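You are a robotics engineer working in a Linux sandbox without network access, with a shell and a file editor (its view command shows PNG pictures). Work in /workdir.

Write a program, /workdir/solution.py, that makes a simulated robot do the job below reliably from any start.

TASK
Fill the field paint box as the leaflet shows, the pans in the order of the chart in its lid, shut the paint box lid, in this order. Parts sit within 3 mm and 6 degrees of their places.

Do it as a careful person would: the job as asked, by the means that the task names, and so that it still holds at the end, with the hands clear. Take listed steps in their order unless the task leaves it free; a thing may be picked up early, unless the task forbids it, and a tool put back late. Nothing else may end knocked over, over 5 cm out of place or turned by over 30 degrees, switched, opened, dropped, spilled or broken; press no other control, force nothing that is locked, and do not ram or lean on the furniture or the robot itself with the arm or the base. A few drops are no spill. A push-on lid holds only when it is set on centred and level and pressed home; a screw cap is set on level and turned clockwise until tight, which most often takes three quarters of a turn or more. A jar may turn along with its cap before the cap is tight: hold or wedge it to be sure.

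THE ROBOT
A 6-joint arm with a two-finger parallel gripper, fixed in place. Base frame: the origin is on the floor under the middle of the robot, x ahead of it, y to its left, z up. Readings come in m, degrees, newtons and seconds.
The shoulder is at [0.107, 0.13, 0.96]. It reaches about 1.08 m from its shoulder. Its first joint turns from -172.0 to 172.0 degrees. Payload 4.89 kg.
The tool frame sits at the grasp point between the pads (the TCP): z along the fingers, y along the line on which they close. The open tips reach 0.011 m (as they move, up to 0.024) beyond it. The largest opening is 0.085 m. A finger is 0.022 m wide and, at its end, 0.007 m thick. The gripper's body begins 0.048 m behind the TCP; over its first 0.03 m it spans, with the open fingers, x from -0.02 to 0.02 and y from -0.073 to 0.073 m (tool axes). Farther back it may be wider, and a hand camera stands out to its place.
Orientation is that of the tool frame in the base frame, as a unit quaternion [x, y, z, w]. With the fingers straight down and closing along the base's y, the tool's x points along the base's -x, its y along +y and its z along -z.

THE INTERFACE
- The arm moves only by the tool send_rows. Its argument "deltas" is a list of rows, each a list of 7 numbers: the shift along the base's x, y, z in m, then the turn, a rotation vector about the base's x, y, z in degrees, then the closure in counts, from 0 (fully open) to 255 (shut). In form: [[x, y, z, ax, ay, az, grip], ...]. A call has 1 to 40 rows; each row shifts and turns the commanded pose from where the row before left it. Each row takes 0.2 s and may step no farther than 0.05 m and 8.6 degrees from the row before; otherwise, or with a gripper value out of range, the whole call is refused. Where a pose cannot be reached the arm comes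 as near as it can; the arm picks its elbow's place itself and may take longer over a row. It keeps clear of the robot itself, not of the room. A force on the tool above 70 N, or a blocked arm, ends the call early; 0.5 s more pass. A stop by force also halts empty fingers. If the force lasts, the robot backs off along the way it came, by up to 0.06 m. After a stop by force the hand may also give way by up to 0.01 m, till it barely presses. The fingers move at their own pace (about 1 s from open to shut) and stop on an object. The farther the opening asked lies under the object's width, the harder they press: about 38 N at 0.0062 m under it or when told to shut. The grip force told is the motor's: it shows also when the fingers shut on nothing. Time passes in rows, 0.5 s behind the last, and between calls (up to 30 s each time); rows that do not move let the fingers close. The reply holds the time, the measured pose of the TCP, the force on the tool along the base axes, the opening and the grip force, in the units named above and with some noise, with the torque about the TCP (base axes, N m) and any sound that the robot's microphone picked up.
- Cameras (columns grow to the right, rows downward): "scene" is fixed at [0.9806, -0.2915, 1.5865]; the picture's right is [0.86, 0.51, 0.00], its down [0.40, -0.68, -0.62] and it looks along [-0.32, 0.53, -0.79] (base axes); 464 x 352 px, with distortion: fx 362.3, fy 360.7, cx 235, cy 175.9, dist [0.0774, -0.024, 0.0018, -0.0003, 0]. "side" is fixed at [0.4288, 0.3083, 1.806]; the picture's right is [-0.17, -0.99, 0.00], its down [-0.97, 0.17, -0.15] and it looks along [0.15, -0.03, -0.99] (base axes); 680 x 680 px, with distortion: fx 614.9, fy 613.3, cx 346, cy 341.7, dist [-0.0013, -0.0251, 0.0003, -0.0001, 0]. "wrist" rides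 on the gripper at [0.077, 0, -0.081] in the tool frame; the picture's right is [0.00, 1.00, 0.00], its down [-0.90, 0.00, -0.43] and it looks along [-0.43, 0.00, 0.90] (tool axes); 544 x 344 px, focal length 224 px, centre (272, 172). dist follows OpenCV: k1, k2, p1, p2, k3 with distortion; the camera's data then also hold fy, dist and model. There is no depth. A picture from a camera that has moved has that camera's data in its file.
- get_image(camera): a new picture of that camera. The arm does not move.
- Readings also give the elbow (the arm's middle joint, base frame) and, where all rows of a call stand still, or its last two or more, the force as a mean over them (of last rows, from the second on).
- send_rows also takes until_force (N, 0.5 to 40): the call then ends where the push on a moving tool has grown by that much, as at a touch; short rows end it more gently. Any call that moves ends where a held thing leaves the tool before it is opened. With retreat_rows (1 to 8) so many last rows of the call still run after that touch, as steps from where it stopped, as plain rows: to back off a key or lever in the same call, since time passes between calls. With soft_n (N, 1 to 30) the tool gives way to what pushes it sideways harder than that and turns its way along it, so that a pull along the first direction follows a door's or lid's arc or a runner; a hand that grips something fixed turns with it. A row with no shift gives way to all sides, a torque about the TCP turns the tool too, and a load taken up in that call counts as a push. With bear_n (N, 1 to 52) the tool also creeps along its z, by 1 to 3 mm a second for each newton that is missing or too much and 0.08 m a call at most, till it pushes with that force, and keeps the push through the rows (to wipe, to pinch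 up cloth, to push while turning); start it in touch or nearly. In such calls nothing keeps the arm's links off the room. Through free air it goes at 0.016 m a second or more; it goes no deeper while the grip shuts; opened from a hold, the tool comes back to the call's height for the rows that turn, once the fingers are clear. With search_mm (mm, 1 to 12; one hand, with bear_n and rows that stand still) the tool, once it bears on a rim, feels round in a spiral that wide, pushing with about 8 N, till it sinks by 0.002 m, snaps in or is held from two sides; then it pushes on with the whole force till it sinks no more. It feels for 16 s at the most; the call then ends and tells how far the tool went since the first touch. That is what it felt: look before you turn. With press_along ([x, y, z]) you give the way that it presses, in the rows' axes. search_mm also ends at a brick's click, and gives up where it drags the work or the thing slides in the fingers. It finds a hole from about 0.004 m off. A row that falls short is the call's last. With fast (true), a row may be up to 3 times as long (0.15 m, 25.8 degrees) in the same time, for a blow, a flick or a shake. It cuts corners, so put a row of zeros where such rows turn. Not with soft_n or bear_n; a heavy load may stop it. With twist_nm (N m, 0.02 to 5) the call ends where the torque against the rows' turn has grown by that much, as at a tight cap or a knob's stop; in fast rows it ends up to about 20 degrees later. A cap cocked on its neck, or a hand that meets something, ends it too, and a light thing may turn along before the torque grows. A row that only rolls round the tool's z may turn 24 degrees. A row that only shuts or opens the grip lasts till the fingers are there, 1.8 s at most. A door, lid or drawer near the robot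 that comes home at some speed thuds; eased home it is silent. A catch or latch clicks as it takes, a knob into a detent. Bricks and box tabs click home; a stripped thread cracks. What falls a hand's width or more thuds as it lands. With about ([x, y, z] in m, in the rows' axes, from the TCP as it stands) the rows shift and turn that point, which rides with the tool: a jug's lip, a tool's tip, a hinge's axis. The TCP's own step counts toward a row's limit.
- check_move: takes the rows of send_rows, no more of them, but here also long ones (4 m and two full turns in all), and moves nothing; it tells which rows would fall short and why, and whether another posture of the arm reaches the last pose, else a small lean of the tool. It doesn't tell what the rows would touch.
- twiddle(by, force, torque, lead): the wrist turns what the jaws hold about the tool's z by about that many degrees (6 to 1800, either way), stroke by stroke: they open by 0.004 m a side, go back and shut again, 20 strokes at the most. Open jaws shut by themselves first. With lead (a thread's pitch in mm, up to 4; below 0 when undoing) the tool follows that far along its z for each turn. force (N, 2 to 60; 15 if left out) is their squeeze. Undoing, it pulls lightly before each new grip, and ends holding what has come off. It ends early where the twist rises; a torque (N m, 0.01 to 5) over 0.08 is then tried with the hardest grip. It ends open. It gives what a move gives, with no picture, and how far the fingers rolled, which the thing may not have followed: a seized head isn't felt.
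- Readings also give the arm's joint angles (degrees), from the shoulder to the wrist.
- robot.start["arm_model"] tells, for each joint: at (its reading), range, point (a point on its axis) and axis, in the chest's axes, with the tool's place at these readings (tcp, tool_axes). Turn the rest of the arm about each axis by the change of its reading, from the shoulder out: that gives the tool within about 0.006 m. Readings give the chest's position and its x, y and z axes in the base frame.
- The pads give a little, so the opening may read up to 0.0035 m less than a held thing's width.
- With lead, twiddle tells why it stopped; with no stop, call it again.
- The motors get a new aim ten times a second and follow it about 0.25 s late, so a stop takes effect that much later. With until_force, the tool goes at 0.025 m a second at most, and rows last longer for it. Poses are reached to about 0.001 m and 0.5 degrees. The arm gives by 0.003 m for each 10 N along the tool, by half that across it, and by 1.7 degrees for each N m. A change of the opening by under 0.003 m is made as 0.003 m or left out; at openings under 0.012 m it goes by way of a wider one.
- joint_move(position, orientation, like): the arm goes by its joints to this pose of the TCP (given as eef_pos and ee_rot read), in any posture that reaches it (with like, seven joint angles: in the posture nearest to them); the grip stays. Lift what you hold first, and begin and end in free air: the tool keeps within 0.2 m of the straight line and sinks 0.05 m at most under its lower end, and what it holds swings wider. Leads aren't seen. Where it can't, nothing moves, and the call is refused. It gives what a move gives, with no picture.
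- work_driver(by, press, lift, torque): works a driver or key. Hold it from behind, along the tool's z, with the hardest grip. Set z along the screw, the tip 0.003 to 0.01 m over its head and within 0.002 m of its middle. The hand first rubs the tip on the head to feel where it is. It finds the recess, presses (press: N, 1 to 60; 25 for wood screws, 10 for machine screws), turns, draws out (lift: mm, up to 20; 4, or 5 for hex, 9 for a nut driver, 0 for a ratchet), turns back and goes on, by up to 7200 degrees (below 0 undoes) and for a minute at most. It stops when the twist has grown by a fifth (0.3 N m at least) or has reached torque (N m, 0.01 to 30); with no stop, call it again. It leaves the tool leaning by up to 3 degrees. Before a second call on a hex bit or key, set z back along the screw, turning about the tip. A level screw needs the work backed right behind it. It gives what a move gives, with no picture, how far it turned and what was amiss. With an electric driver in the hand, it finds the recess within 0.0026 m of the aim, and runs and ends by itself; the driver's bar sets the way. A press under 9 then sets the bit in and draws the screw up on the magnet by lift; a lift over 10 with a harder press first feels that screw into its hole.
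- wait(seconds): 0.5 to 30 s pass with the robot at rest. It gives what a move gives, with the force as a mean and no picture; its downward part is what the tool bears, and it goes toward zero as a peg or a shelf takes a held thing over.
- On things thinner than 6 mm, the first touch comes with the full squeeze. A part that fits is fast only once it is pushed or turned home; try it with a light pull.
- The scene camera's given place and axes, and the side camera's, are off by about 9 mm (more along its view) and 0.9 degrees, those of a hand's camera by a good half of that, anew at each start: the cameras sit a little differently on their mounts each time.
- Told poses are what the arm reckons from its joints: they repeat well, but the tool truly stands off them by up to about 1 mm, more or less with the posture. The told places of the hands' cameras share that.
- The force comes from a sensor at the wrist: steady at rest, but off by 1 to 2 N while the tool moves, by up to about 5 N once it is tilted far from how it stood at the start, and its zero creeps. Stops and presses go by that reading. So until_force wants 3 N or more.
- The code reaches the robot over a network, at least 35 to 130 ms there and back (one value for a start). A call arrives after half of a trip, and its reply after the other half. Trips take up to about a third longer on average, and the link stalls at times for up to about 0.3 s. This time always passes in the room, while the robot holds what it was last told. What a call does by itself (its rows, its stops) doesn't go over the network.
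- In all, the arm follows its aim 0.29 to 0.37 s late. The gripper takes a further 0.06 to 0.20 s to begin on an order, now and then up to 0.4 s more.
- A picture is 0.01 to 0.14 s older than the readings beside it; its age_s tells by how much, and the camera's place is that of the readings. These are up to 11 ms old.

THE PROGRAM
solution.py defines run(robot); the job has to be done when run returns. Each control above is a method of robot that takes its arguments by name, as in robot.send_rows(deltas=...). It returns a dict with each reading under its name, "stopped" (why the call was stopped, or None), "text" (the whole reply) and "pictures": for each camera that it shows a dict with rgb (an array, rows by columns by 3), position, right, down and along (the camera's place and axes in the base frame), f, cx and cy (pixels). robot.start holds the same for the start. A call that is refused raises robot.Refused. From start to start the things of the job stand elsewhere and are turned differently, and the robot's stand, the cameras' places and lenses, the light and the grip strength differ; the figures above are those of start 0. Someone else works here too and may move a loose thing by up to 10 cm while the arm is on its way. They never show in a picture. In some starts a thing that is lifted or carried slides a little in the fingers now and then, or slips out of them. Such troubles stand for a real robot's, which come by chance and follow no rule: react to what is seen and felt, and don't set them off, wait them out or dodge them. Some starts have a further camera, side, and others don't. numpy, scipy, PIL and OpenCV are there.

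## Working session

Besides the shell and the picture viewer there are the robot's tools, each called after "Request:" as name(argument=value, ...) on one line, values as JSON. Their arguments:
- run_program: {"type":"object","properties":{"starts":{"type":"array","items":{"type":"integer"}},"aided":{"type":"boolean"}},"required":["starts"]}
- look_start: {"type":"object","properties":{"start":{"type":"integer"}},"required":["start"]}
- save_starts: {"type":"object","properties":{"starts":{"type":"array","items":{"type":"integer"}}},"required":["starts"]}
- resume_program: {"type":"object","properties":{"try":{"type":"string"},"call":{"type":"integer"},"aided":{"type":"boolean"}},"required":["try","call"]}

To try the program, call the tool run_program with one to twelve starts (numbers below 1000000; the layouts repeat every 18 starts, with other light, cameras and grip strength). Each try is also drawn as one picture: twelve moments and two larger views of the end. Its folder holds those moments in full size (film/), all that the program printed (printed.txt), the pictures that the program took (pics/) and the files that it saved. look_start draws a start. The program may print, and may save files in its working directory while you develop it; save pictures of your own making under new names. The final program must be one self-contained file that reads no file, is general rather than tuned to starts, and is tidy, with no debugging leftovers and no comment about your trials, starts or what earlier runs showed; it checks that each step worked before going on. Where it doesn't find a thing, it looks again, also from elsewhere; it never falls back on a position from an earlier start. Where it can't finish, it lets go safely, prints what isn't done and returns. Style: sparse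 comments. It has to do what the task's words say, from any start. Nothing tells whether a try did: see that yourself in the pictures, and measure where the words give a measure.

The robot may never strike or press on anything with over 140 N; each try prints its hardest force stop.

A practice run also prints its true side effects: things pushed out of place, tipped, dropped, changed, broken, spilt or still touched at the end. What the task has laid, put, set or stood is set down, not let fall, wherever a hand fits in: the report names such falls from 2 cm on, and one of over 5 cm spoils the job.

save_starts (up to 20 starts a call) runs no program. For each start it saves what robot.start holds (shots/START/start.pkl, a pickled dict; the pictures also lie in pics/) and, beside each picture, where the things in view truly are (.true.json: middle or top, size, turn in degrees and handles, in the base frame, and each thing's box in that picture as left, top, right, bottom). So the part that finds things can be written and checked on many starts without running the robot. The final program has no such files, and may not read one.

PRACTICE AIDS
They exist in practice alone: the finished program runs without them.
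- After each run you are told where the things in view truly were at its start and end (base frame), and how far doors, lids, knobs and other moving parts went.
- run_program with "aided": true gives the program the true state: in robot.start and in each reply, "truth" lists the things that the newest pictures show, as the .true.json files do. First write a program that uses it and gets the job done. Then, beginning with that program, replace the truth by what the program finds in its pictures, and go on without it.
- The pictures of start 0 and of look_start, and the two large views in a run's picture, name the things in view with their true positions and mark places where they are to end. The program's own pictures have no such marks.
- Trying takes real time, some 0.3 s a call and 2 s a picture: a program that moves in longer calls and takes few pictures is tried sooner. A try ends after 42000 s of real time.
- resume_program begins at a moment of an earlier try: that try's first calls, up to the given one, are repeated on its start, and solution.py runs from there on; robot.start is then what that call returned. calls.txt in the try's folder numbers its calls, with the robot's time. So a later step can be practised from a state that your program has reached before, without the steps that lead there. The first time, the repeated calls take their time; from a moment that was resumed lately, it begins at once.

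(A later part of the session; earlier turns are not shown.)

```bash
cd /workdir && ls -la . src v runs && wc -l src/*.py && cat src/p1_base.py src/p2_parts.py
```

```text
.:
total 80
drwxr-xr-x  8 agent agent 4096 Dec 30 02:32 .
drwxr-xr-x 22 root  root  4096 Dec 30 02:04 ..
-rw-r--r--  1 agent agent 2648 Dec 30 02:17 ba.py
-rw-r--r--  1 agent agent 1900 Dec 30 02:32 cal0.py
-rw-r--r--  1 agent agent 3695 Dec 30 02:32 cal1.py
-rw-r--r--  1 agent agent  725 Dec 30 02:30 dev.py
-rw-r--r--  1 agent agent  571 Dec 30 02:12 geo.py
-rw-r--r--  1 agent agent  200 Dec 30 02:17 he0.npy
-rw-r--r--  1 agent agent 1666 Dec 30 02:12 lib0.py
drwxr-xr-x  2 agent agent 4096 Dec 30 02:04 pics
drwxr-xr-x  7 agent agent 4096 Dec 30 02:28 runs
-rw-r--r--  1 agent agent  688 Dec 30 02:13 sheet.py
drwxr-xr-x 20 agent agent 4096 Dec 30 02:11 shots
-rw-r--r--  1 agent agent 2157 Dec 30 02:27 solution.py
drwxr-xr-x  2 agent agent 4096 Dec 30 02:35 src
drwxr-xr-x  3 agent agent 4096 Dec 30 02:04 start0
-rw-r--r--  1 agent agent 2390 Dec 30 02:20 tomo.py
-rw-r--r--  1 agent agent  281 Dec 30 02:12 tr.py
drwxr-xr-x  2 agent agent 4096 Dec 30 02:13 v

runs:
total 28
drwxr-xr-x 7 agent agent 4096 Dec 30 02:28 .
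drwxr-xr-x 8 agent agent 4096 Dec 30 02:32 ..
drwxr-xr-x 4 agent agent 4096 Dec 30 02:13 002_start0
drwxr-xr-x 4 agent agent 4096 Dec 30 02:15 003_start0
drwxr-xr-x 4 agent agent 4096 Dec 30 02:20 004_start0
drwxr-xr-x 4 agent agent 4096 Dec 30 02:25 005_start0
drwxr-xr-x 4 agent agent 4096 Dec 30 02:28 006_start0

src:
total 48
drwxr-xr-x 2 agent agent 4096 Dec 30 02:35 .
drwxr-xr-x 8 agent agent 4096 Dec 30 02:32 ..
-rw-r--r-- 1 agent agent 5846 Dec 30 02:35 p1_base.py
-rw-r--r-- 1 agent agent 5453 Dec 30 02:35 p2_parts.py
-rw-r--r-- 1 agent agent 7041 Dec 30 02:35 p3_vision.py
-rw-r--r-- 1 agent agent 7163 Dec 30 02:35 p5_arm.py
-rw-r--r-- 1 agent agent 5624 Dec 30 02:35 p6_plan.py

v:
total 26808
drwxr-xr-x 2 agent agent    4096 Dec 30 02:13 .
drwxr-xr-x 8 agent agent    4096 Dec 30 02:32 ..
-rw-r--r-- 1 agent agent 2238836 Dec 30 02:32 a.png
-rw-r--r-- 1 agent agent 3213787 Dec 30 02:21 b.png
-rw-r--r-- 1 agent agent 4682493 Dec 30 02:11 scenes.png
-rw-r--r-- 1 agent agent 5944652 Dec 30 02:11 sides1.png
-rw-r--r-- 1 agent agent 6227862 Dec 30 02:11 sides2.png
-rw-r--r-- 1 agent agent 5120942 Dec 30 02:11 wrists.png
  179 src/p1_base.py
  123 src/p2_parts.py
  156 src/p3_vision.py
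  151 src/p5_arm.py
  102 src/p6_plan.py
  711 total
"""Fill the field paint box as its leaflet shows, then shut the lid.

Lengths are in mm and angles in degrees. The work frame lies under the middle
of the box, on the mat: x to the right, y towards the hinge, z up.
"""
import itertools

import cv2
import numpy as np
from scipy import ndimage
from scipy.optimize import linear_sum_assignment
from scipy.spatial.transform import Rotation

X, Y, Z = np.eye(3)
norm = np.linalg.norm


class Trouble(Exception):
    """A step did not work out."""


# ---------------------------------------------------------------- geometry

def shift(x=0.0, y=0.0, z=0.0):
    T = np.eye(4)
    T[:3, 3] = x, y, z
    return T


def turn(axis, degrees=1.0):
    T = np.eye(4)
    T[:3, :3] = cv2.Rodrigues(np.radians(degrees) * np.asarray(axis, float))[0]
    return T


def frame(origin, x, y, z):
    T = shift(*origin)
    T[:3, :3] = np.column_stack([x, y, z])
    return T


def twist(v):
    return shift(*v[:3]) @ turn(v[3:6])


def inv(T):
    return frame(-T[:3, 3] @ T[:3, :3], *T[:3, :3])


def apply(T, points):
    return np.asarray(points, float) @ T[:3, :3].T + T[:3, 3]


def unit(v):
    return v / (norm(v, axis=-1, keepdims=True) + 1e-12)


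def rotvec(T):
    return Rotation.from_matrix(T[:3, :3]).as_rotvec(degrees=True)


def bearing(v):
    return np.degrees(np.arctan2(v[1], v[0]))


def between(a, b):
    return np.degrees(np.arccos(np.clip(unit(a) @ unit(b), -1, 1)))


def wrap(angle, period=360.0):
    return (angle + period / 2) % period - period / 2


def flat(x, y, z, yaw):
    return shift(x, y, z) @ turn(Z, yaw)


def swing(a, b):
    """The shortest turn that takes direction a to b."""
    return turn(unit(np.cross(a, b)), between(a, b))


class Block:
    """A cuboid solid."""

    def __init__(self, T, half):
        self.T, self.half = T, np.asarray(half, float)

    @classmethod
    def span(cls, xs, ys, zs):
        low, high = np.sort([xs, ys, zs]).T
        return cls(shift(*(low + high) / 2), (high - low) / 2)

    def moved(self, T):
        return Block(T @ self.T, self.half)

    def grown(self, by):
        return Block(self.T, self.half + by)

    def corners(self):
        return apply(self.T, self.half * list(itertools.product((-1, 1), repeat=3)))

    def skin(self, step):
        ticks = [np.linspace(-h, h, int(np.ceil(2 * h / step)) + 1) for h in self.half]
        grid = np.stack(np.meshgrid(*ticks), -1).reshape(-1, 3)
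        return apply(self.T, grid[(abs(grid) > self.half - 1e-6).any(1)])

    def distance(self, points):
        d = abs(apply(inv(self.T), points)) - self.half
        return norm(np.maximum(d, 0), axis=-1) + np.minimum(d.max(-1), 0)

    def hides(self, points, eye):
        back = inv(self.T)
        start = apply(back, points)
        way = unit(apply(back, eye) - start) + 1e-9
        a, b = (-self.half - start) / way, (self.half - start) / way
        enter, leave = np.minimum(a, b).max(1), np.maximum(a, b).min(1)
        return leave > np.maximum(enter, 0) + 0.6


def moved(blocks, T):
    return [b.moved(T) for b in blocks]


def clearance(poses, movers, obstacles, far=25.0):
    """For each pose, the least gap between the movers at that pose and the obstacles."""
    A = (poses[:, None] @ np.array([b.T for b in movers])).reshape(-1, 4, 4)
    size_a = np.tile([b.half for b in movers], (len(poses), 1))
    B, size_b = np.array([b.T for b in obstacles]), np.array([b.half for b in obstacles])
    offset = np.einsum("nmi,mij->nmj", A[:, None, :3, 3] - B[:, :3, 3], B[:, :3, :3])
    n, m = np.nonzero(norm(np.maximum(abs(offset) - size_b, 0), axis=2) < norm(size_a, axis=1)[:, None] + far)
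    R, t, a, b = B[m, :3, :3].transpose(0, 2, 1) @ A[n, :3, :3], offset[n, m], size_a[n], size_b[m]
    S = abs(R)
    gaps = [abs(t) - b - (S * a[:, None]).sum(2),
            abs((R * t[:, :, None]).sum(1)) - a - (S * b[:, :, None]).sum(1)]
    up, down = [1, 2, 0], [2, 0, 1]
    for i, j, k in zip(range(3), up, down):
        across = (abs(t[:, [k]] * R[:, j] - t[:, [j]] * R[:, k]) - b[:, [j]] * S[:, k] - b[:, [k]] * S[:, j]
                  - a[:, up] * S[:, i, down] - a[:, down] * S[:, i, up])
        sine = np.sqrt(np.maximum(1 - R[:, i] ** 2, 1e-9))
        gaps.append(np.where(sine > 0.05, across / sine, -np.inf))
    least = np.full(len(poses), far)
    np.minimum.at(least, n // len(movers), np.hstack(gaps).max(1))
    return least


class Shape:
    """Points along a thing's edges, each with its tangent, the way to its
    darker side, the normal of its face and whether that contrast is certain."""

    def __init__(self, edges, blocks=()):
        rows = np.vstack(edges)
        self.points, self.along, self.out, self.normal = np.split(rows[:, :12], 4, axis=1)
        self.signed = rows[:, 12] > 0
        self.blocks = list(blocks)


def edge(a, b, out, normal=Z, signed=True, step=3.0, trim=1.5):
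    a, b = np.asarray(a, float), np.asarray(b, float)
    length = norm(b - a)
    s = np.linspace(trim, length - trim, max(2, round(length / step)))[:, None]
    rest = np.r_[unit(b - a), out, normal, signed]
    return np.hstack([a + s * unit(b - a), np.tile(rest, (len(s), 1))])


def outline(T, hx, hy, bright=True, **options):
    """The edges of a rectangle that is brighter, or darker, than its surround."""
    x, y, z, c = T[:3].T
    sign = 1 if bright else -1
    return [edge(c + s * h * u - k * v, c + s * h * u + k * v, sign * s * u, z, **options)
            for u, h, v, k in ((x, hx, y, hy), (y, hy, x, hx)) for s in (-1, 1)]


def ring(radius, z, bright=True, signed=True, count=40):
    a = np.linspace(0, 2 * np.pi, count, endpoint=False)
    radial = np.column_stack([np.cos(a), np.sin(a), 0 * a])
    return np.hstack([radius * radial + z * Z, np.cross(Z, radial), radial * (1 if bright else -1),
                      np.tile(np.r_[Z, signed], (count, 1))])


# ---------------------------------------------------------------- the parts

BOX_X, BOX_Y, BOX_TOP, WALL, BOX_FLOOR = 108.25, 74.25, 15.5, 3.0, 2.5
DIVIDER_TOP, DIVIDER_HALF = 10.5, 1.25
SIDE_DIVIDER, FRONT_DIVIDER, CUP_DIVIDER, TUBE_DIVIDER = 59.8, -47.9, 12.2, 18.5
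LID_DEPTH, CHART_DEPTH, LID_OPEN = 11.0, 8.15, 115.0
SWATCHES = np.array([[(column - 2.5) * 33.1, -rise, CHART_DEPTH]
                     for rise in (109.1, 42.3) for column in range(6)])
SWATCH_HALF = (15.05, 22.4)

HOLDER_HALF = (80.7, 58.0)
PLATE, CELL_TOP, RIB_TOP, RIB_HALF = 2.3, 7.0, 17.8, (35.0, 2.0)
CELL_HALF, CELL_WALL, PITCH = (11.0, 16.0), 2.2, 26.15
CELLS = np.array([[(column - 2.5) * PITCH, y] for y in (30.0, -30.0) for column in range(6)])

PAN_HALF = np.array([10.0, 15.0, 6.0])
PAN_RIM = 1.5


def lid_pose(angle):
    """The lid's frame: on the hinge, and in line with the box's when shut."""
    return shift(0, BOX_Y, BOX_TOP) @ turn(X, -angle)


def box_shape():
    ix, iy = BOX_X - WALL, BOX_Y - WALL
    walls = [Block.span((s * ix, s * BOX_X), (-BOX_Y, BOX_Y), (0, BOX_TOP)) for s in (-1, 1)]
    walls += [Block.span((-BOX_X, BOX_X), (s * iy, s * BOX_Y), (0, BOX_TOP)) for s in (-1, 1)]
    height, thick = (0, DIVIDER_TOP), np.array([-DIVIDER_HALF, DIVIDER_HALF])
    dividers = [
        Block.span((-ix, ix), FRONT_DIVIDER + thick, height),
        Block.span(SIDE_DIVIDER + thick, (FRONT_DIVIDER, iy), height),
        Block.span((SIDE_DIVIDER, ix), CUP_DIVIDER + thick, height),
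        Block.span(TUBE_DIVIDER + thick, (-iy, FRONT_DIVIDER), height)]
    top = shift(z=BOX_TOP)
    edges = outline(top, BOX_X, BOX_Y, signed=False, step=6)[:3]
    edges += outline(top, ix, iy, signed=False, step=6)[:3]
    for d in dividers:
        sides = outline(d.T @ shift(z=d.half[2]), *d.half[:2], signed=False, step=6, trim=5)
        edges += sides[:2] if d.half[0] < d.half[1] else sides[2:]
    floor = Block.span((-BOX_X, BOX_X), (-BOX_Y, BOX_Y), (0, BOX_FLOOR))
    return Shape(edges, walls + dividers + [floor])


def lid_shape():
    ix, length, depth = BOX_X - WALL, 2 * BOX_Y, (0, LID_DEPTH)
    blocks = [Block.span((-BOX_X, BOX_X), (-length, 0), (CHART_DEPTH, LID_DEPTH))]
    blocks += [Block.span((s * ix, s * BOX_X), (-length, 0), depth) for s in (-1, 1)]
    blocks += [Block.span((-BOX_X, BOX_X), ys, depth) for ys in ((-WALL, 0), (-length, WALL - length))]
    edges = [e for s in SWATCHES
             for e in outline(shift(*s) @ turn(X, 180), *SWATCH_HALF, bright=False, step=7, trim=4)]
    return Shape(edges, blocks)


def holder_shape():
    (hx, hy), (cx, cy) = HOLDER_HALF, CELL_HALF
    height = (0, CELL_TOP)
    blocks = [Block.span((-hx, hx), (-hy, hy), (0, PLATE)),
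              Block(shift(z=RIB_TOP / 2), (*RIB_HALF, RIB_TOP / 2))]
    edges = outline(shift(z=PLATE), hx, hy, step=6)[2:]
    edges += outline(shift(z=RIB_TOP), *RIB_HALF, signed=False, step=5)[2:]
    for x, y in CELLS:
        edges += outline(shift(x, y, CELL_TOP), cx, cy, bright=False, step=5, trim=3)
    for y in CELLS[::6, 1]:
        edges += outline(shift(0, y, CELL_TOP), 3 * PITCH + 2, cy + CELL_WALL, step=6, trim=3)
        blocks += [Block.span((-hx, hx), (y + s * cy, y + s * (cy + CELL_WALL)), height) for s in (-1, 1)]
        blocks += [Block.span((x - 2, x + 2), (y - cy, y + cy), height) for x in PITCH * np.arange(-3, 4)]
    return Shape(edges, blocks)


def pan_shape():
    top = shift(z=PAN_HALF[2])
    edges = outline(top, *PAN_HALF[:2], step=2.2, trim=2)
    edges += outline(top, *PAN_HALF[:2] - PAN_RIM, bright=False, step=2.2, trim=2)
    return Shape(edges, [Block(np.eye(4), PAN_HALF)])


BOX, LID, HOLDER, PAN = box_shape(), lid_shape(), holder_shape(), pan_shape()


# ---------------------------------------------------------------- the hand

PAD_HALF, PAD_THICK, PAD_LENGTH, WIDEST = 11.0, 7.5, 37.5, 85.0
HAND_BODY = [Block.span((-20, 20), (-43, 43), (-105, -48)),
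             Block.span((-38, 38), (-38, 38), (-215, -100)),
             Block.span((-58, -28), (-19, 19), (-123, -84)),
             Block.span((35, 70), (-8, 8), (-130, -100)),
             Block.span((58, 108), (-25, 25), (-125, -74))]


def tip_reach(gap):
    """How far the finger tips stand out beyond the TCP."""
    return np.sqrt(57.5 ** 2 - (gap / 2 - 5.5) ** 2) - 33.0


def finger_blocks(gap):
    h, tip = gap / 2, tip_reach(gap)
    heel = np.array([0, h + 26, tip - 52])
    knuckle = np.array([0, 58.0 + 0.06 * gap, -68 - 0.2 * gap])
    blocks = []
    for s in (-1, 1):
        side = np.array([1, s, 1])
        bar = unit((heel - knuckle) * side)
        blocks += [
            Block.span((-PAD_HALF, PAD_HALF), (s * h, s * (h + PAD_THICK)), (tip - PAD_LENGTH, tip)),
            Block.span((-8, 8), (s * h, s * (h + 13.5)), (tip - 45, tip - 6)),
            Block.span((-15, 15), (s * h, s * (h + 30)), (tip - 60, tip - 40)),
            Block(frame((heel + knuckle) * side / 2, X, np.cross(bar, X), bar),
                  (19, 7.5, norm(heel - knuckle) / 2 + 6))]
    return blocks


def finger_shape(gap):
    tip = tip_reach(gap)
    edges = []
    for s in (-1, 1):
        y = s * gap / 2
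        edges += [edge((PAD_HALF, y, tip), (PAD_HALF, y + s * PAD_THICK, tip), -Z, X, step=1, trim=1.2),
                  edge((PAD_HALF, y, tip), (-PAD_HALF, y, tip), -Z, -s * Y, step=2.5, trim=3),
                  edge((-PAD_HALF, y, tip), (-PAD_HALF, y, tip - PAD_LENGTH), X, -s * Y, step=4, trim=4)]
    return Shape(edges)
```

```bash
cd /workdir && cat src/p3_vision.py src/p5_arm.py src/p6_plan.py
```

```text
# ---------------------------------------------------------------- pictures

class Rig:
    """What all views share: the work frame and the hand camera's pose on the tool."""

    def __init__(self, mount):
        self.work = np.eye(4)
        self.mount = mount


def told_pose(picture):
    u, _, v = np.linalg.svd([picture["right"], picture["down"], picture["along"]])
    return frame(1000 * np.asarray(picture["position"]), *(u @ v))


class View:
    """A picture. With the hand camera, tool is the TCP's pose in the base frame."""

    def __init__(self, picture, rig, tool=None, gap=WIDEST):
        self.rig, self.tool, self.gap, self.rgb = rig, tool, gap, picture["rgb"]
        self.told = told_pose(picture)
        self.linear = cv2.GaussianBlur(255 * (np.float32(self.rgb) / 255) ** 2.2, (0, 0), 0.6)
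        self.grey = self.linear.mean(2)
        self.focal = np.array([picture["f"], picture.get("fy", picture["f"])])
        self.centre = np.array([picture["cx"], picture["cy"]]) - 0.5
        self.dist = np.array(picture.get("dist", np.zeros(5)), float)
        self.blind = np.zeros(self.grey.shape, np.uint8)
        if tool is not None:
            self.blind = self.cover(finger_blocks(gap), inv(rig.mount), 0.8)

    def cover(self, blocks, to_camera=None, grow=0.0):
        """A mask of the pixels that these blocks take up."""
        to_camera = inv(self.pose) if to_camera is None else to_camera
        mask = np.zeros(self.grey.shape, np.uint8)
        for block in blocks:
            points = apply(to_camera, block.grown(grow).skin(max(block.half) / 2))
            points = points[points[:, 2] > 10]
            if len(points):
                cv2.fillConvexPoly(mask, cv2.convexHull(np.int32(self.pixels(points).round())), 1)
        return mask

    @property
    def pose(self):
        return inv(self.rig.work) @ (self.told if self.tool is None else self.tool @ self.rig.mount)

    @property
    def eye(self):
        return self.pose[:3, 3]

    def pixels(self, points):
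        """Where points, given in the camera's frame, lie in the picture."""
        p = points[..., :2] / np.maximum(points[..., 2:], 1.0)
        if self.dist.any():
            r2 = np.minimum((p ** 2).sum(-1, keepdims=True), 2.0)
            p = p * (1 + self.dist[0] * r2 + self.dist[1] * r2 ** 2)
        return p * self.focal + self.centre

    def project(self, points):
        return self.pixels(apply(inv(self.pose), points))

    def rays(self, pixels):
        p = (np.asarray(pixels, float).reshape(-1, 2) - self.centre) / self.focal
        p = cv2.undistortPoints(p[:, None], np.eye(3), self.dist)[:, 0]
        return np.column_stack([p, np.ones(len(p))]) @ self.pose[:3, :3].T

    def on_level(self, pixels, z):
        rays = self.rays(pixels)
        return self.eye + rays * (z - self.eye[2]) / rays[:, 2:]

    def shows(self, pixels, fingers=True, margin=3):
        height, width = self.grey.shape
        u, v = np.moveaxis(pixels, -1, 0)
        inside = (u > margin) & (v > margin) & (u < width - 1 - margin) & (v < height - 1 - margin)
        if fingers:
            inside &= self.blind[np.int32(v * inside + 0.5), np.int32(u * inside + 0.5)] == 0
        return inside

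    def sees(self, points, blocks=()):
        points = np.asarray(points, float).reshape(-1, 3)
        seen = self.shows(self.project(points))
        for block in blocks:
            seen &= ~block.hides(points, self.eye)
        return seen

    def colours(self, points):
        u, v = np.float32(self.project(np.reshape(points, (-1, 1, 3)))).T
        return cv2.remap(self.rgb, u, v, cv2.INTER_LINEAR)[0].astype(float)


class Sighting:
    """A shape's edges as matched in one view, for a pose in the camera's frame."""

    def __init__(self, view, shape, T, reach, blocks=(), fingers=True):
        points, eye = shape.points, inv(T)[:3, 3]
        at = view.pixels(apply(T, points))
        keep = view.shows(at, fingers, reach + 2)
        keep &= (unit(eye - points) * shape.normal).sum(1) > 0.12
        for block in [*shape.blocks, *blocks]:
            keep[keep] = ~block.hides(points[keep], eye)
        self.view, self.points, at = view, points[keep], at[keep]
        along = unit(view.pixels(apply(T, self.points + 0.1 * shape.along[keep])) - at)
        out = view.pixels(apply(T, self.points + 0.1 * shape.out[keep])) - at
        self.normal = unit(out - along * (out * along).sum(1, keepdims=True))

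        steps = np.arange(-reach - 1, reach + 1.01, 0.5)
        line = at[:, None] + steps[:, None] * self.normal[:, None]
        profile = sum(ndimage.map_coordinates(view.grey, (line + k * along[:, None]).T[::-1], order=1).T
                      for k in (-1, 0, 1)) / 3
        slope = profile[:, :-2] - profile[:, 2:]
        slope = np.where(shape.signed[keep, None], slope, abs(slope))
        left, middle, right = slope[:, :-2], slope[:, 1:-1], slope[:, 2:]
        steps = steps[2:-2]
        merit = np.where((middle >= left) & (middle > right), np.sqrt(np.maximum(middle, 0)), 0)
        best = np.arange(len(at)), (merit * np.exp(-0.5 * (steps / reach) ** 2)).argmax(1)
        bend = np.maximum(2 * middle[best] - left[best] - right[best], 1e-6)
        offset = steps[best[1]] + np.clip(0.25 * (right[best] - left[best]) / bend, -0.5, 0.5)
        self.target = at + offset[:, None] * self.normal
        self.contrast = merit[best] ** 2 / (profile.mean(1) + 4)
        self.weight = np.clip((self.contrast - 0.015) / 0.06, 0, 1)

    def errors(self, T):
        return ((self.view.pixels(apply(T, self.points)) - self.target) * self.normal).sum(1)

    def agrees(self, T):
        return self.weight * (abs(self.errors(T)) < 0.9)


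def align(place, items, slack, reaches=(5, 3, 2)):
    """Find the values x for which shapes, posed by place(x), lie on their edges.

    items holds the other arguments of a Sighting for each of these poses; slack
    is how far each value may be from 0. Also gives how well each item agrees.
    """
    slack = np.asarray(slack, float)
    x = np.zeros(len(slack))
    for reach in reaches:
        sightings = [Sighting(item[0], item[1], T, reach, *item[2:]) for item, T in zip(items, place(x))]

        def errors(values):
            return np.concatenate([s.errors(T) for s, T in zip(sightings, place(values))])

        weight, r = np.concatenate([s.weight for s in sightings]), errors(x)
        J = np.column_stack([(errors(x + 1e-3 * d) - r) / 1e-3 for d in np.eye(len(x))])
        step = np.zeros(len(x))
        for scale in np.geomspace(reach / 2, max(0.3, reach / 8), 6):
            w = weight / (1 + ((r + J @ step) / scale) ** 2) / scale
            step = -np.linalg.solve((J.T * w) @ J + np.diag(slack ** -2), (J.T * w) @ r + x / slack ** 2)
        x += step
    return x, [s.agrees(T) for s, T in zip(sightings, place(x))]


def share(agreements, least=12):
    """The part of the visible edge points that was found in place."""
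    return sum(a.sum() for a in agreements) / max(least, sum(len(a) for a in agreements))


# ---------------------------------------------------------------- the arm

DOWN = frame((0, 0, 0), -X, Y, -Z)
ROLL_LIMIT = 169.0


def tool_pose(position, yaw, pitch=0.0):
    """Fingers down, the camera looking along yaw; pitch lifts the fingers that way."""
    return shift(*position) @ turn(Z, yaw) @ turn(Y, -pitch) @ DOWN


def lean(T):
    return between(T[:3, 2], -Z)


def reading_pose(reply):
    return frame(1000 * np.asarray(reply["eef_pos"]), *Rotation.from_quat(reply["ee_rot"]).as_matrix().T)


class Kinematics:
    """The arm's links, for its elbow-up posture."""

    def __init__(self, start):
        model = start["arm_model"]
        chest = frame(1000 * np.asarray(start["chest position"]), *start["chest axes"])
        points, tcp = apply(chest, 1000 * np.array(model["point"])), apply(chest, 1000 * np.array(model["tcp"]))
        across, pointing = chest[:3, :3] @ model["axis"][1], chest[:3, :3] @ model["tool_axes"][2]
        self.hand = (tcp - points[5]) @ pointing
        wrist = tcp - self.hand * pointing
        self.shoulder = np.r_[points[0, :2], points[1, 2]]
        self.aside = (wrist - self.shoulder) @ across
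        chain = np.diff([points[1], points[3], points[4], wrist], axis=0)
        self.upper, self.fore, self.neck = norm(np.cross(chain, across), axis=1)

    def solve(self, poses):
        """For tool poses: how far the arm is stretched, its swivel, the hand's roll, points in the links."""
        x, z = poses[:, :3, 0], poses[:, :3, 2]
        wrist = poses[:, :3, 3] - self.hand * z
        d = wrist - self.shoulder
        swivel = np.arctan2(d[:, 1], d[:, 0]) - np.arcsin(np.minimum(self.aside / norm(d[:, :2], axis=1), 1))
        across = np.column_stack([-np.sin(swivel), np.cos(swivel), 0 * swivel])
        neck = unit(np.cross(z, across))
        knuckle = wrist - self.neck * neck
        span = knuckle - self.aside * across - self.shoulder
        length = norm(span, axis=1, keepdims=True)
        ahead = (length ** 2 + self.upper ** 2 - self.fore ** 2) / (2 * length)
        rise = np.sqrt(np.maximum(self.upper ** 2 - ahead ** 2, 0))
        elbow = self.shoulder + (ahead * span + rise * np.cross(span, across)) / length
        links = [wrist, knuckle, knuckle - 0.5 * self.aside * across]
        links += [self.shoulder + span + k * (elbow - self.shoulder - span) for k in (0, 0.2, 0.4)]
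        roll = np.arctan2((np.cross(x, neck) * z).sum(1), -(x * neck).sum(1))
        return length[:, 0] / (self.upper + self.fore), np.degrees(swivel), np.degrees(roll), np.stack(links, 1)


class Arm:
    """Moves the tool through poses in the work frame, and takes its pictures."""

    def __init__(self, robot):
        self.robot, self.kinematics = robot, Kinematics(robot.start)
        self.read(robot.start)
        self.aim, self.landings, self.opening = self.at, 1, WIDEST
        self.nominal = inv(self.at) @ told_pose(robot.start["pictures"]["wrist"])
        self.rig = Rig(self.nominal)

    def read(self, reply):
        self.at, self.gap = reading_pose(reply), 1000 * reply["finger_gap"]
        self.force = np.array(reply.get("mean force", reply["contact_force"]), float)
        self.stopped, self.text = reply["stopped"], reply["text"]

    @property
    def pose(self):
        return inv(self.rig.work) @ self.at

    def look(self):
        picture = self.robot.get_image(camera="wrist")["pictures"]["wrist"]
        tool = told_pose(picture) @ inv(self.nominal)
        tool[:3, 3] = self.at[:3, 3]
        return View(picture, self.rig, tool, self.gap)

    def solve(self, poses):
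        stretch, swivel, roll, links = self.kinematics.solve(self.rig.work @ np.reshape(poses, (-1, 4, 4)))
        return stretch, swivel, roll, apply(inv(self.rig.work), links)

    def reaches(self, poses, limit=0.993):
        stretch, _, roll, _ = self.solve(poses)
        return (stretch < limit) & (stretch > 0.3) & (abs(roll) < ROLL_LIMIT)

    def glide(self, waypoints, stride=40.0, degrees=8.0):
        """Poses through the waypoints, in steps, rolling the way that the wrist allows."""
        poses = []
        _, swivel, roll, _ = self.solve(waypoints)
        tips = [swing(-Z, T[:3, 2]) for T in waypoints]
        yaws = [bearing(-(inv(tip) @ T)[:3, 0]) for tip, T in zip(tips, waypoints)]
        for i, (a, b) in enumerate(zip(waypoints, waypoints[1:])):
            expected = wrap(swivel[i + 1] - swivel[i]) - (roll[i + 1] - roll[i])
            spin = expected + wrap(yaws[i + 1] - yaws[i] - expected)
            first, last = rotvec(tips[i]), rotvec(tips[i + 1])
            count = max(norm(b[:3, 3] - a[:3, 3]) / stride, 1.1 * np.hypot(spin, norm(last - first)) / degrees)
            for k in np.linspace(0, 1, max(1, int(np.ceil(count))) + 1)[1:]:
                poses.append(shift(*a[:3, 3] + k * (b[:3, 3] - a[:3, 3])) @ turn(first + k * (last - first))
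                             @ turn(Z, yaws[i] + k * spin) @ DOWN)
        return np.array(poses)

    def send(self, poses, **options):
        """Run through the poses, a row each. Tells whether the last one was reached."""
        closure = int(np.clip(round(255 * (1 - self.opening / WIDEST)), 0, 255))
        goals = list(self.rig.work @ np.array(poses))
        for i in range(0, len(goals), 40):
            rows = []
            for T in goals[i:i + 40]:
                step = np.r_[(T[:3, 3] - self.aim[:3, 3]) / 1000, rotvec(T @ inv(self.aim))]
                rows.append([*map(float, step.round(6)), closure])
                self.aim = T
            self.read(self.robot.send_rows(deltas=rows, **options))
            miss = np.r_[self.at[:3, 3] - self.aim[:3, 3], rotvec(self.at @ inv(self.aim))]
            if self.stopped or norm(miss[:3]) > 4 or norm(miss[3:]) > 2:
                self.aim, self.landings = self.at, 1
                return False
        # The robot's own aim is not told; landings in free air scatter round it.
        if not options and norm(self.force) < 6:
            self.landings += 1
            miss *= max(0.15, 1 / self.landings)
            self.aim = shift(*self.aim[:3, 3] + miss[:3]) @ turn(miss[3:]) @ frame((0, 0, 0), *self.aim[:3, :3].T)
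        return True

    @property
    def aimed(self):
        return inv(self.rig.work) @ self.aim

    def move(self, *waypoints, stride=40.0, rest=2, **options):
        poses, start = [], self.aimed
        for T in waypoints:
            poses += [*self.glide([start, T], stride), T]
            start = T
        return self.send(poses + [start] * (rest - 1), **options)

    def settle(self, T, within=0.4):
        """Land on T more closely than a single move does."""
        arrived = self.move(T, stride=10)
        for k in range(5):
            if not arrived or norm((inv(T) @ self.pose)[:2, 3]) < within:
                break
            arrived = self.move(T @ turn(Z, 137 * k) @ shift(1.5, 0, -1) @ turn(Z, -137 * k), T)
        return arrived

    def grip(self, opening):
        self.opening = float(np.clip(opening, 0, WIDEST))
        closure = int(round(255 * (1 - self.opening / WIDEST)))
        self.read(self.robot.send_rows(deltas=[[0, 0, 0, 0, 0, 0, closure]] * 3))


# ---------------------------------------------------------------- planning

CARRY_HEIGHT = 34.0
SIDE, NEAR, BEHIND = 225.0, -30.0, 215.0
DETOURS = [[], [(0, -60)]] + [[(s * SIDE, y) for y in ys] for s in (-1, 1)
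                              for ys in ([NEAR], [BEHIND], [NEAR, BEHIND], [BEHIND, NEAR])]


class Planner:
    """Checks poses and routes against the blocks that obstacles() gives."""

    def __init__(self, arm, obstacles):
        self.arm, self.obstacles = arm, obstacles

    def room(self, poses, gap, load=(), skip=(), fingers=1.0, body=4.0):
        """For each pose, the least gap to an obstacle beyond the given margins."""
        poses, obstacles = np.reshape(poses, (-1, 4, 4)), self.obstacles(skip)
        links = self.arm.solve(poses)[3]
        gaps = [clearance(poses, [*finger_blocks(gap), *load], obstacles) - fingers,
                clearance(poses, HAND_BODY, obstacles) - body]
        gaps += [b.distance(links).min(1) - 72 for b in obstacles if b.half.max() > 60]
        return np.min(gaps, 0)

    def hover(self, T, height, gap, load=()):
        """T, raised until the fingers and their load are at that height or above."""
        lowest = min(apply(T, b.corners())[:, 2].min() for b in [*finger_blocks(gap), *load])
        return shift(z=max(0.0, height - lowest)) @ T

    def routes(self, start, goal, gap, load):
        for height, detour in itertools.product((CARRY_HEIGHT, 60, 100, 175, 240), DETOURS):
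            a, b = self.hover(start, height, gap, load), self.hover(goal, height, gap, load)
            places = np.array([a[:3, 3], *[(x, y, max(a[2, 3], b[2, 3])) for x, y in detour], b[:3, 3]])
            legs = norm(np.diff(places, axis=0), axis=1)
            cost = legs.sum() + (8 if load else 1) * (a[2, 3] - start[2, 3] + b[2, 3] - goal[2, 3])
            turning = self.arm.glide([a, b])
            shares = np.cumsum(legs)[:-1] / max(legs.sum(), 1)
            for extra, parts in enumerate([shares, 0 * shares, 0 * shares + 1][:3 if detour else 1]):
                vias = [frame(p, *turning[min(int(k * len(turning)), len(turning) - 1), :3, :3].T) if k
                        else frame(p, *a[:3, :3].T) for p, k in zip(places[1:-1], parts)]
                yield cost + 20 * extra, [start, a, *[self.hover(v, height, gap, load) for v in vias], b, goal]
            if detour:
                vias = [frame(p, *a[:3, :3].T) for p in places[1:-1]]
                vias += [frame(p, *b[:3, :3].T) for p in places[-2:-1]]
                yield cost + 80, [start, a, *[self.hover(v, height, gap, load) for v in vias], b, goal]

    def within_reach(self, T):
        """T, drawn towards the robot as far as needed."""
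        inwards = unit((apply(inv(self.arm.rig.work), self.arm.kinematics.shoulder) - T[:3, 3]) * (1, 1, 0))
        tries = np.array([shift(*d * inwards) @ T for d in range(0, 300, 10)])
        return tries[np.argmax(self.arm.solve(tries)[0] < 0.99)]

    def route(self, goal, gap, load=(), skip=()):
        start = self.arm.aimed
        margin = min(7.0, self.room([start, goal], gap, load, skip, 0, 0).min() - 0.5)
        for _, way in sorted(self.routes(start, goal, gap, load), key=lambda r: r[0]):
            way = [start, *map(self.within_reach, way[1:-1]), goal]
            way = [b for a, b in zip(way, way[1:-1]) if not np.allclose(a, b) and not np.allclose(b, goal)] + [goal]
            if all(self.passes(self.arm.glide([start, *way], *step), gap, load, skip, margin)
                   for step in ((50, 30), (8, 4))):
                return way
        return None

    def passes(self, poses, gap, load, skip, margin):
        stretch, _, roll, _ = self.arm.solve(poses)
        return (stretch.max() < 0.997 and abs(roll).max() < ROLL_LIMIT + 4
                and self.room(poses, gap, load, skip, margin, margin).min() > 0)

    def travel(self, goal, opening=None, load=(), skip=(), gap=None):
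        """Go to goal round the obstacles. Tells whether there was a way."""
        arm = self.arm
        opening = arm.opening if opening is None else opening
        way = self.route(goal, max(arm.gap, opening) if gap is None else gap, load, skip)
        if way is None:
            return False
        arm.opening = opening
        if not arm.move(*way, stride=25.0 if load else 40.0):
            raise Trouble(f"a move was cut short ({arm.stopped})")
        return True

    def viewpoints(self, target, distance, gap, screens, wish):
        """Tool poses that show the target in the middle of the picture, best first.

        wish rates the directions from the target to the camera, lower being better.
        """
        arm, poses, costs = self.arm, [], []
        roll_now = arm.solve(arm.aimed)[2][0]
        for yaw, pitch, far in itertools.product(range(0, 360, 15), (-20, -10, 0, 12, 24, 36), (1, 1.25, 1.6)):
            T = tool_pose((0, 0, 0), yaw, pitch)
            camera = T @ arm.rig.mount
            poses.append(shift(*target - far * distance * camera[:3, 2] - camera[:3, 3]) @ T)
            costs.append(0.7 * abs(pitch) + 90 * (far - 1) + wish(-camera[:3, 2]))
        poses = np.array(poses)
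        costs = np.array(costs) + 0.08 * abs(arm.solve(poses)[2] - roll_now)
        order = [i for i in np.argsort(costs) if arm.reaches(poses[i], 0.985)[0]]
        for i in order:
            eye = (poses[i] @ arm.rig.mount)[:3, 3]
            ring_of_points = target + ring(18, 0, count=6)[:, :3]
            if not any(b.hides(ring_of_points, eye).any() for b in screens):
                if self.room(poses[i], gap, fingers=10, body=10)[0] > 0:
                    yield poses[i]
```

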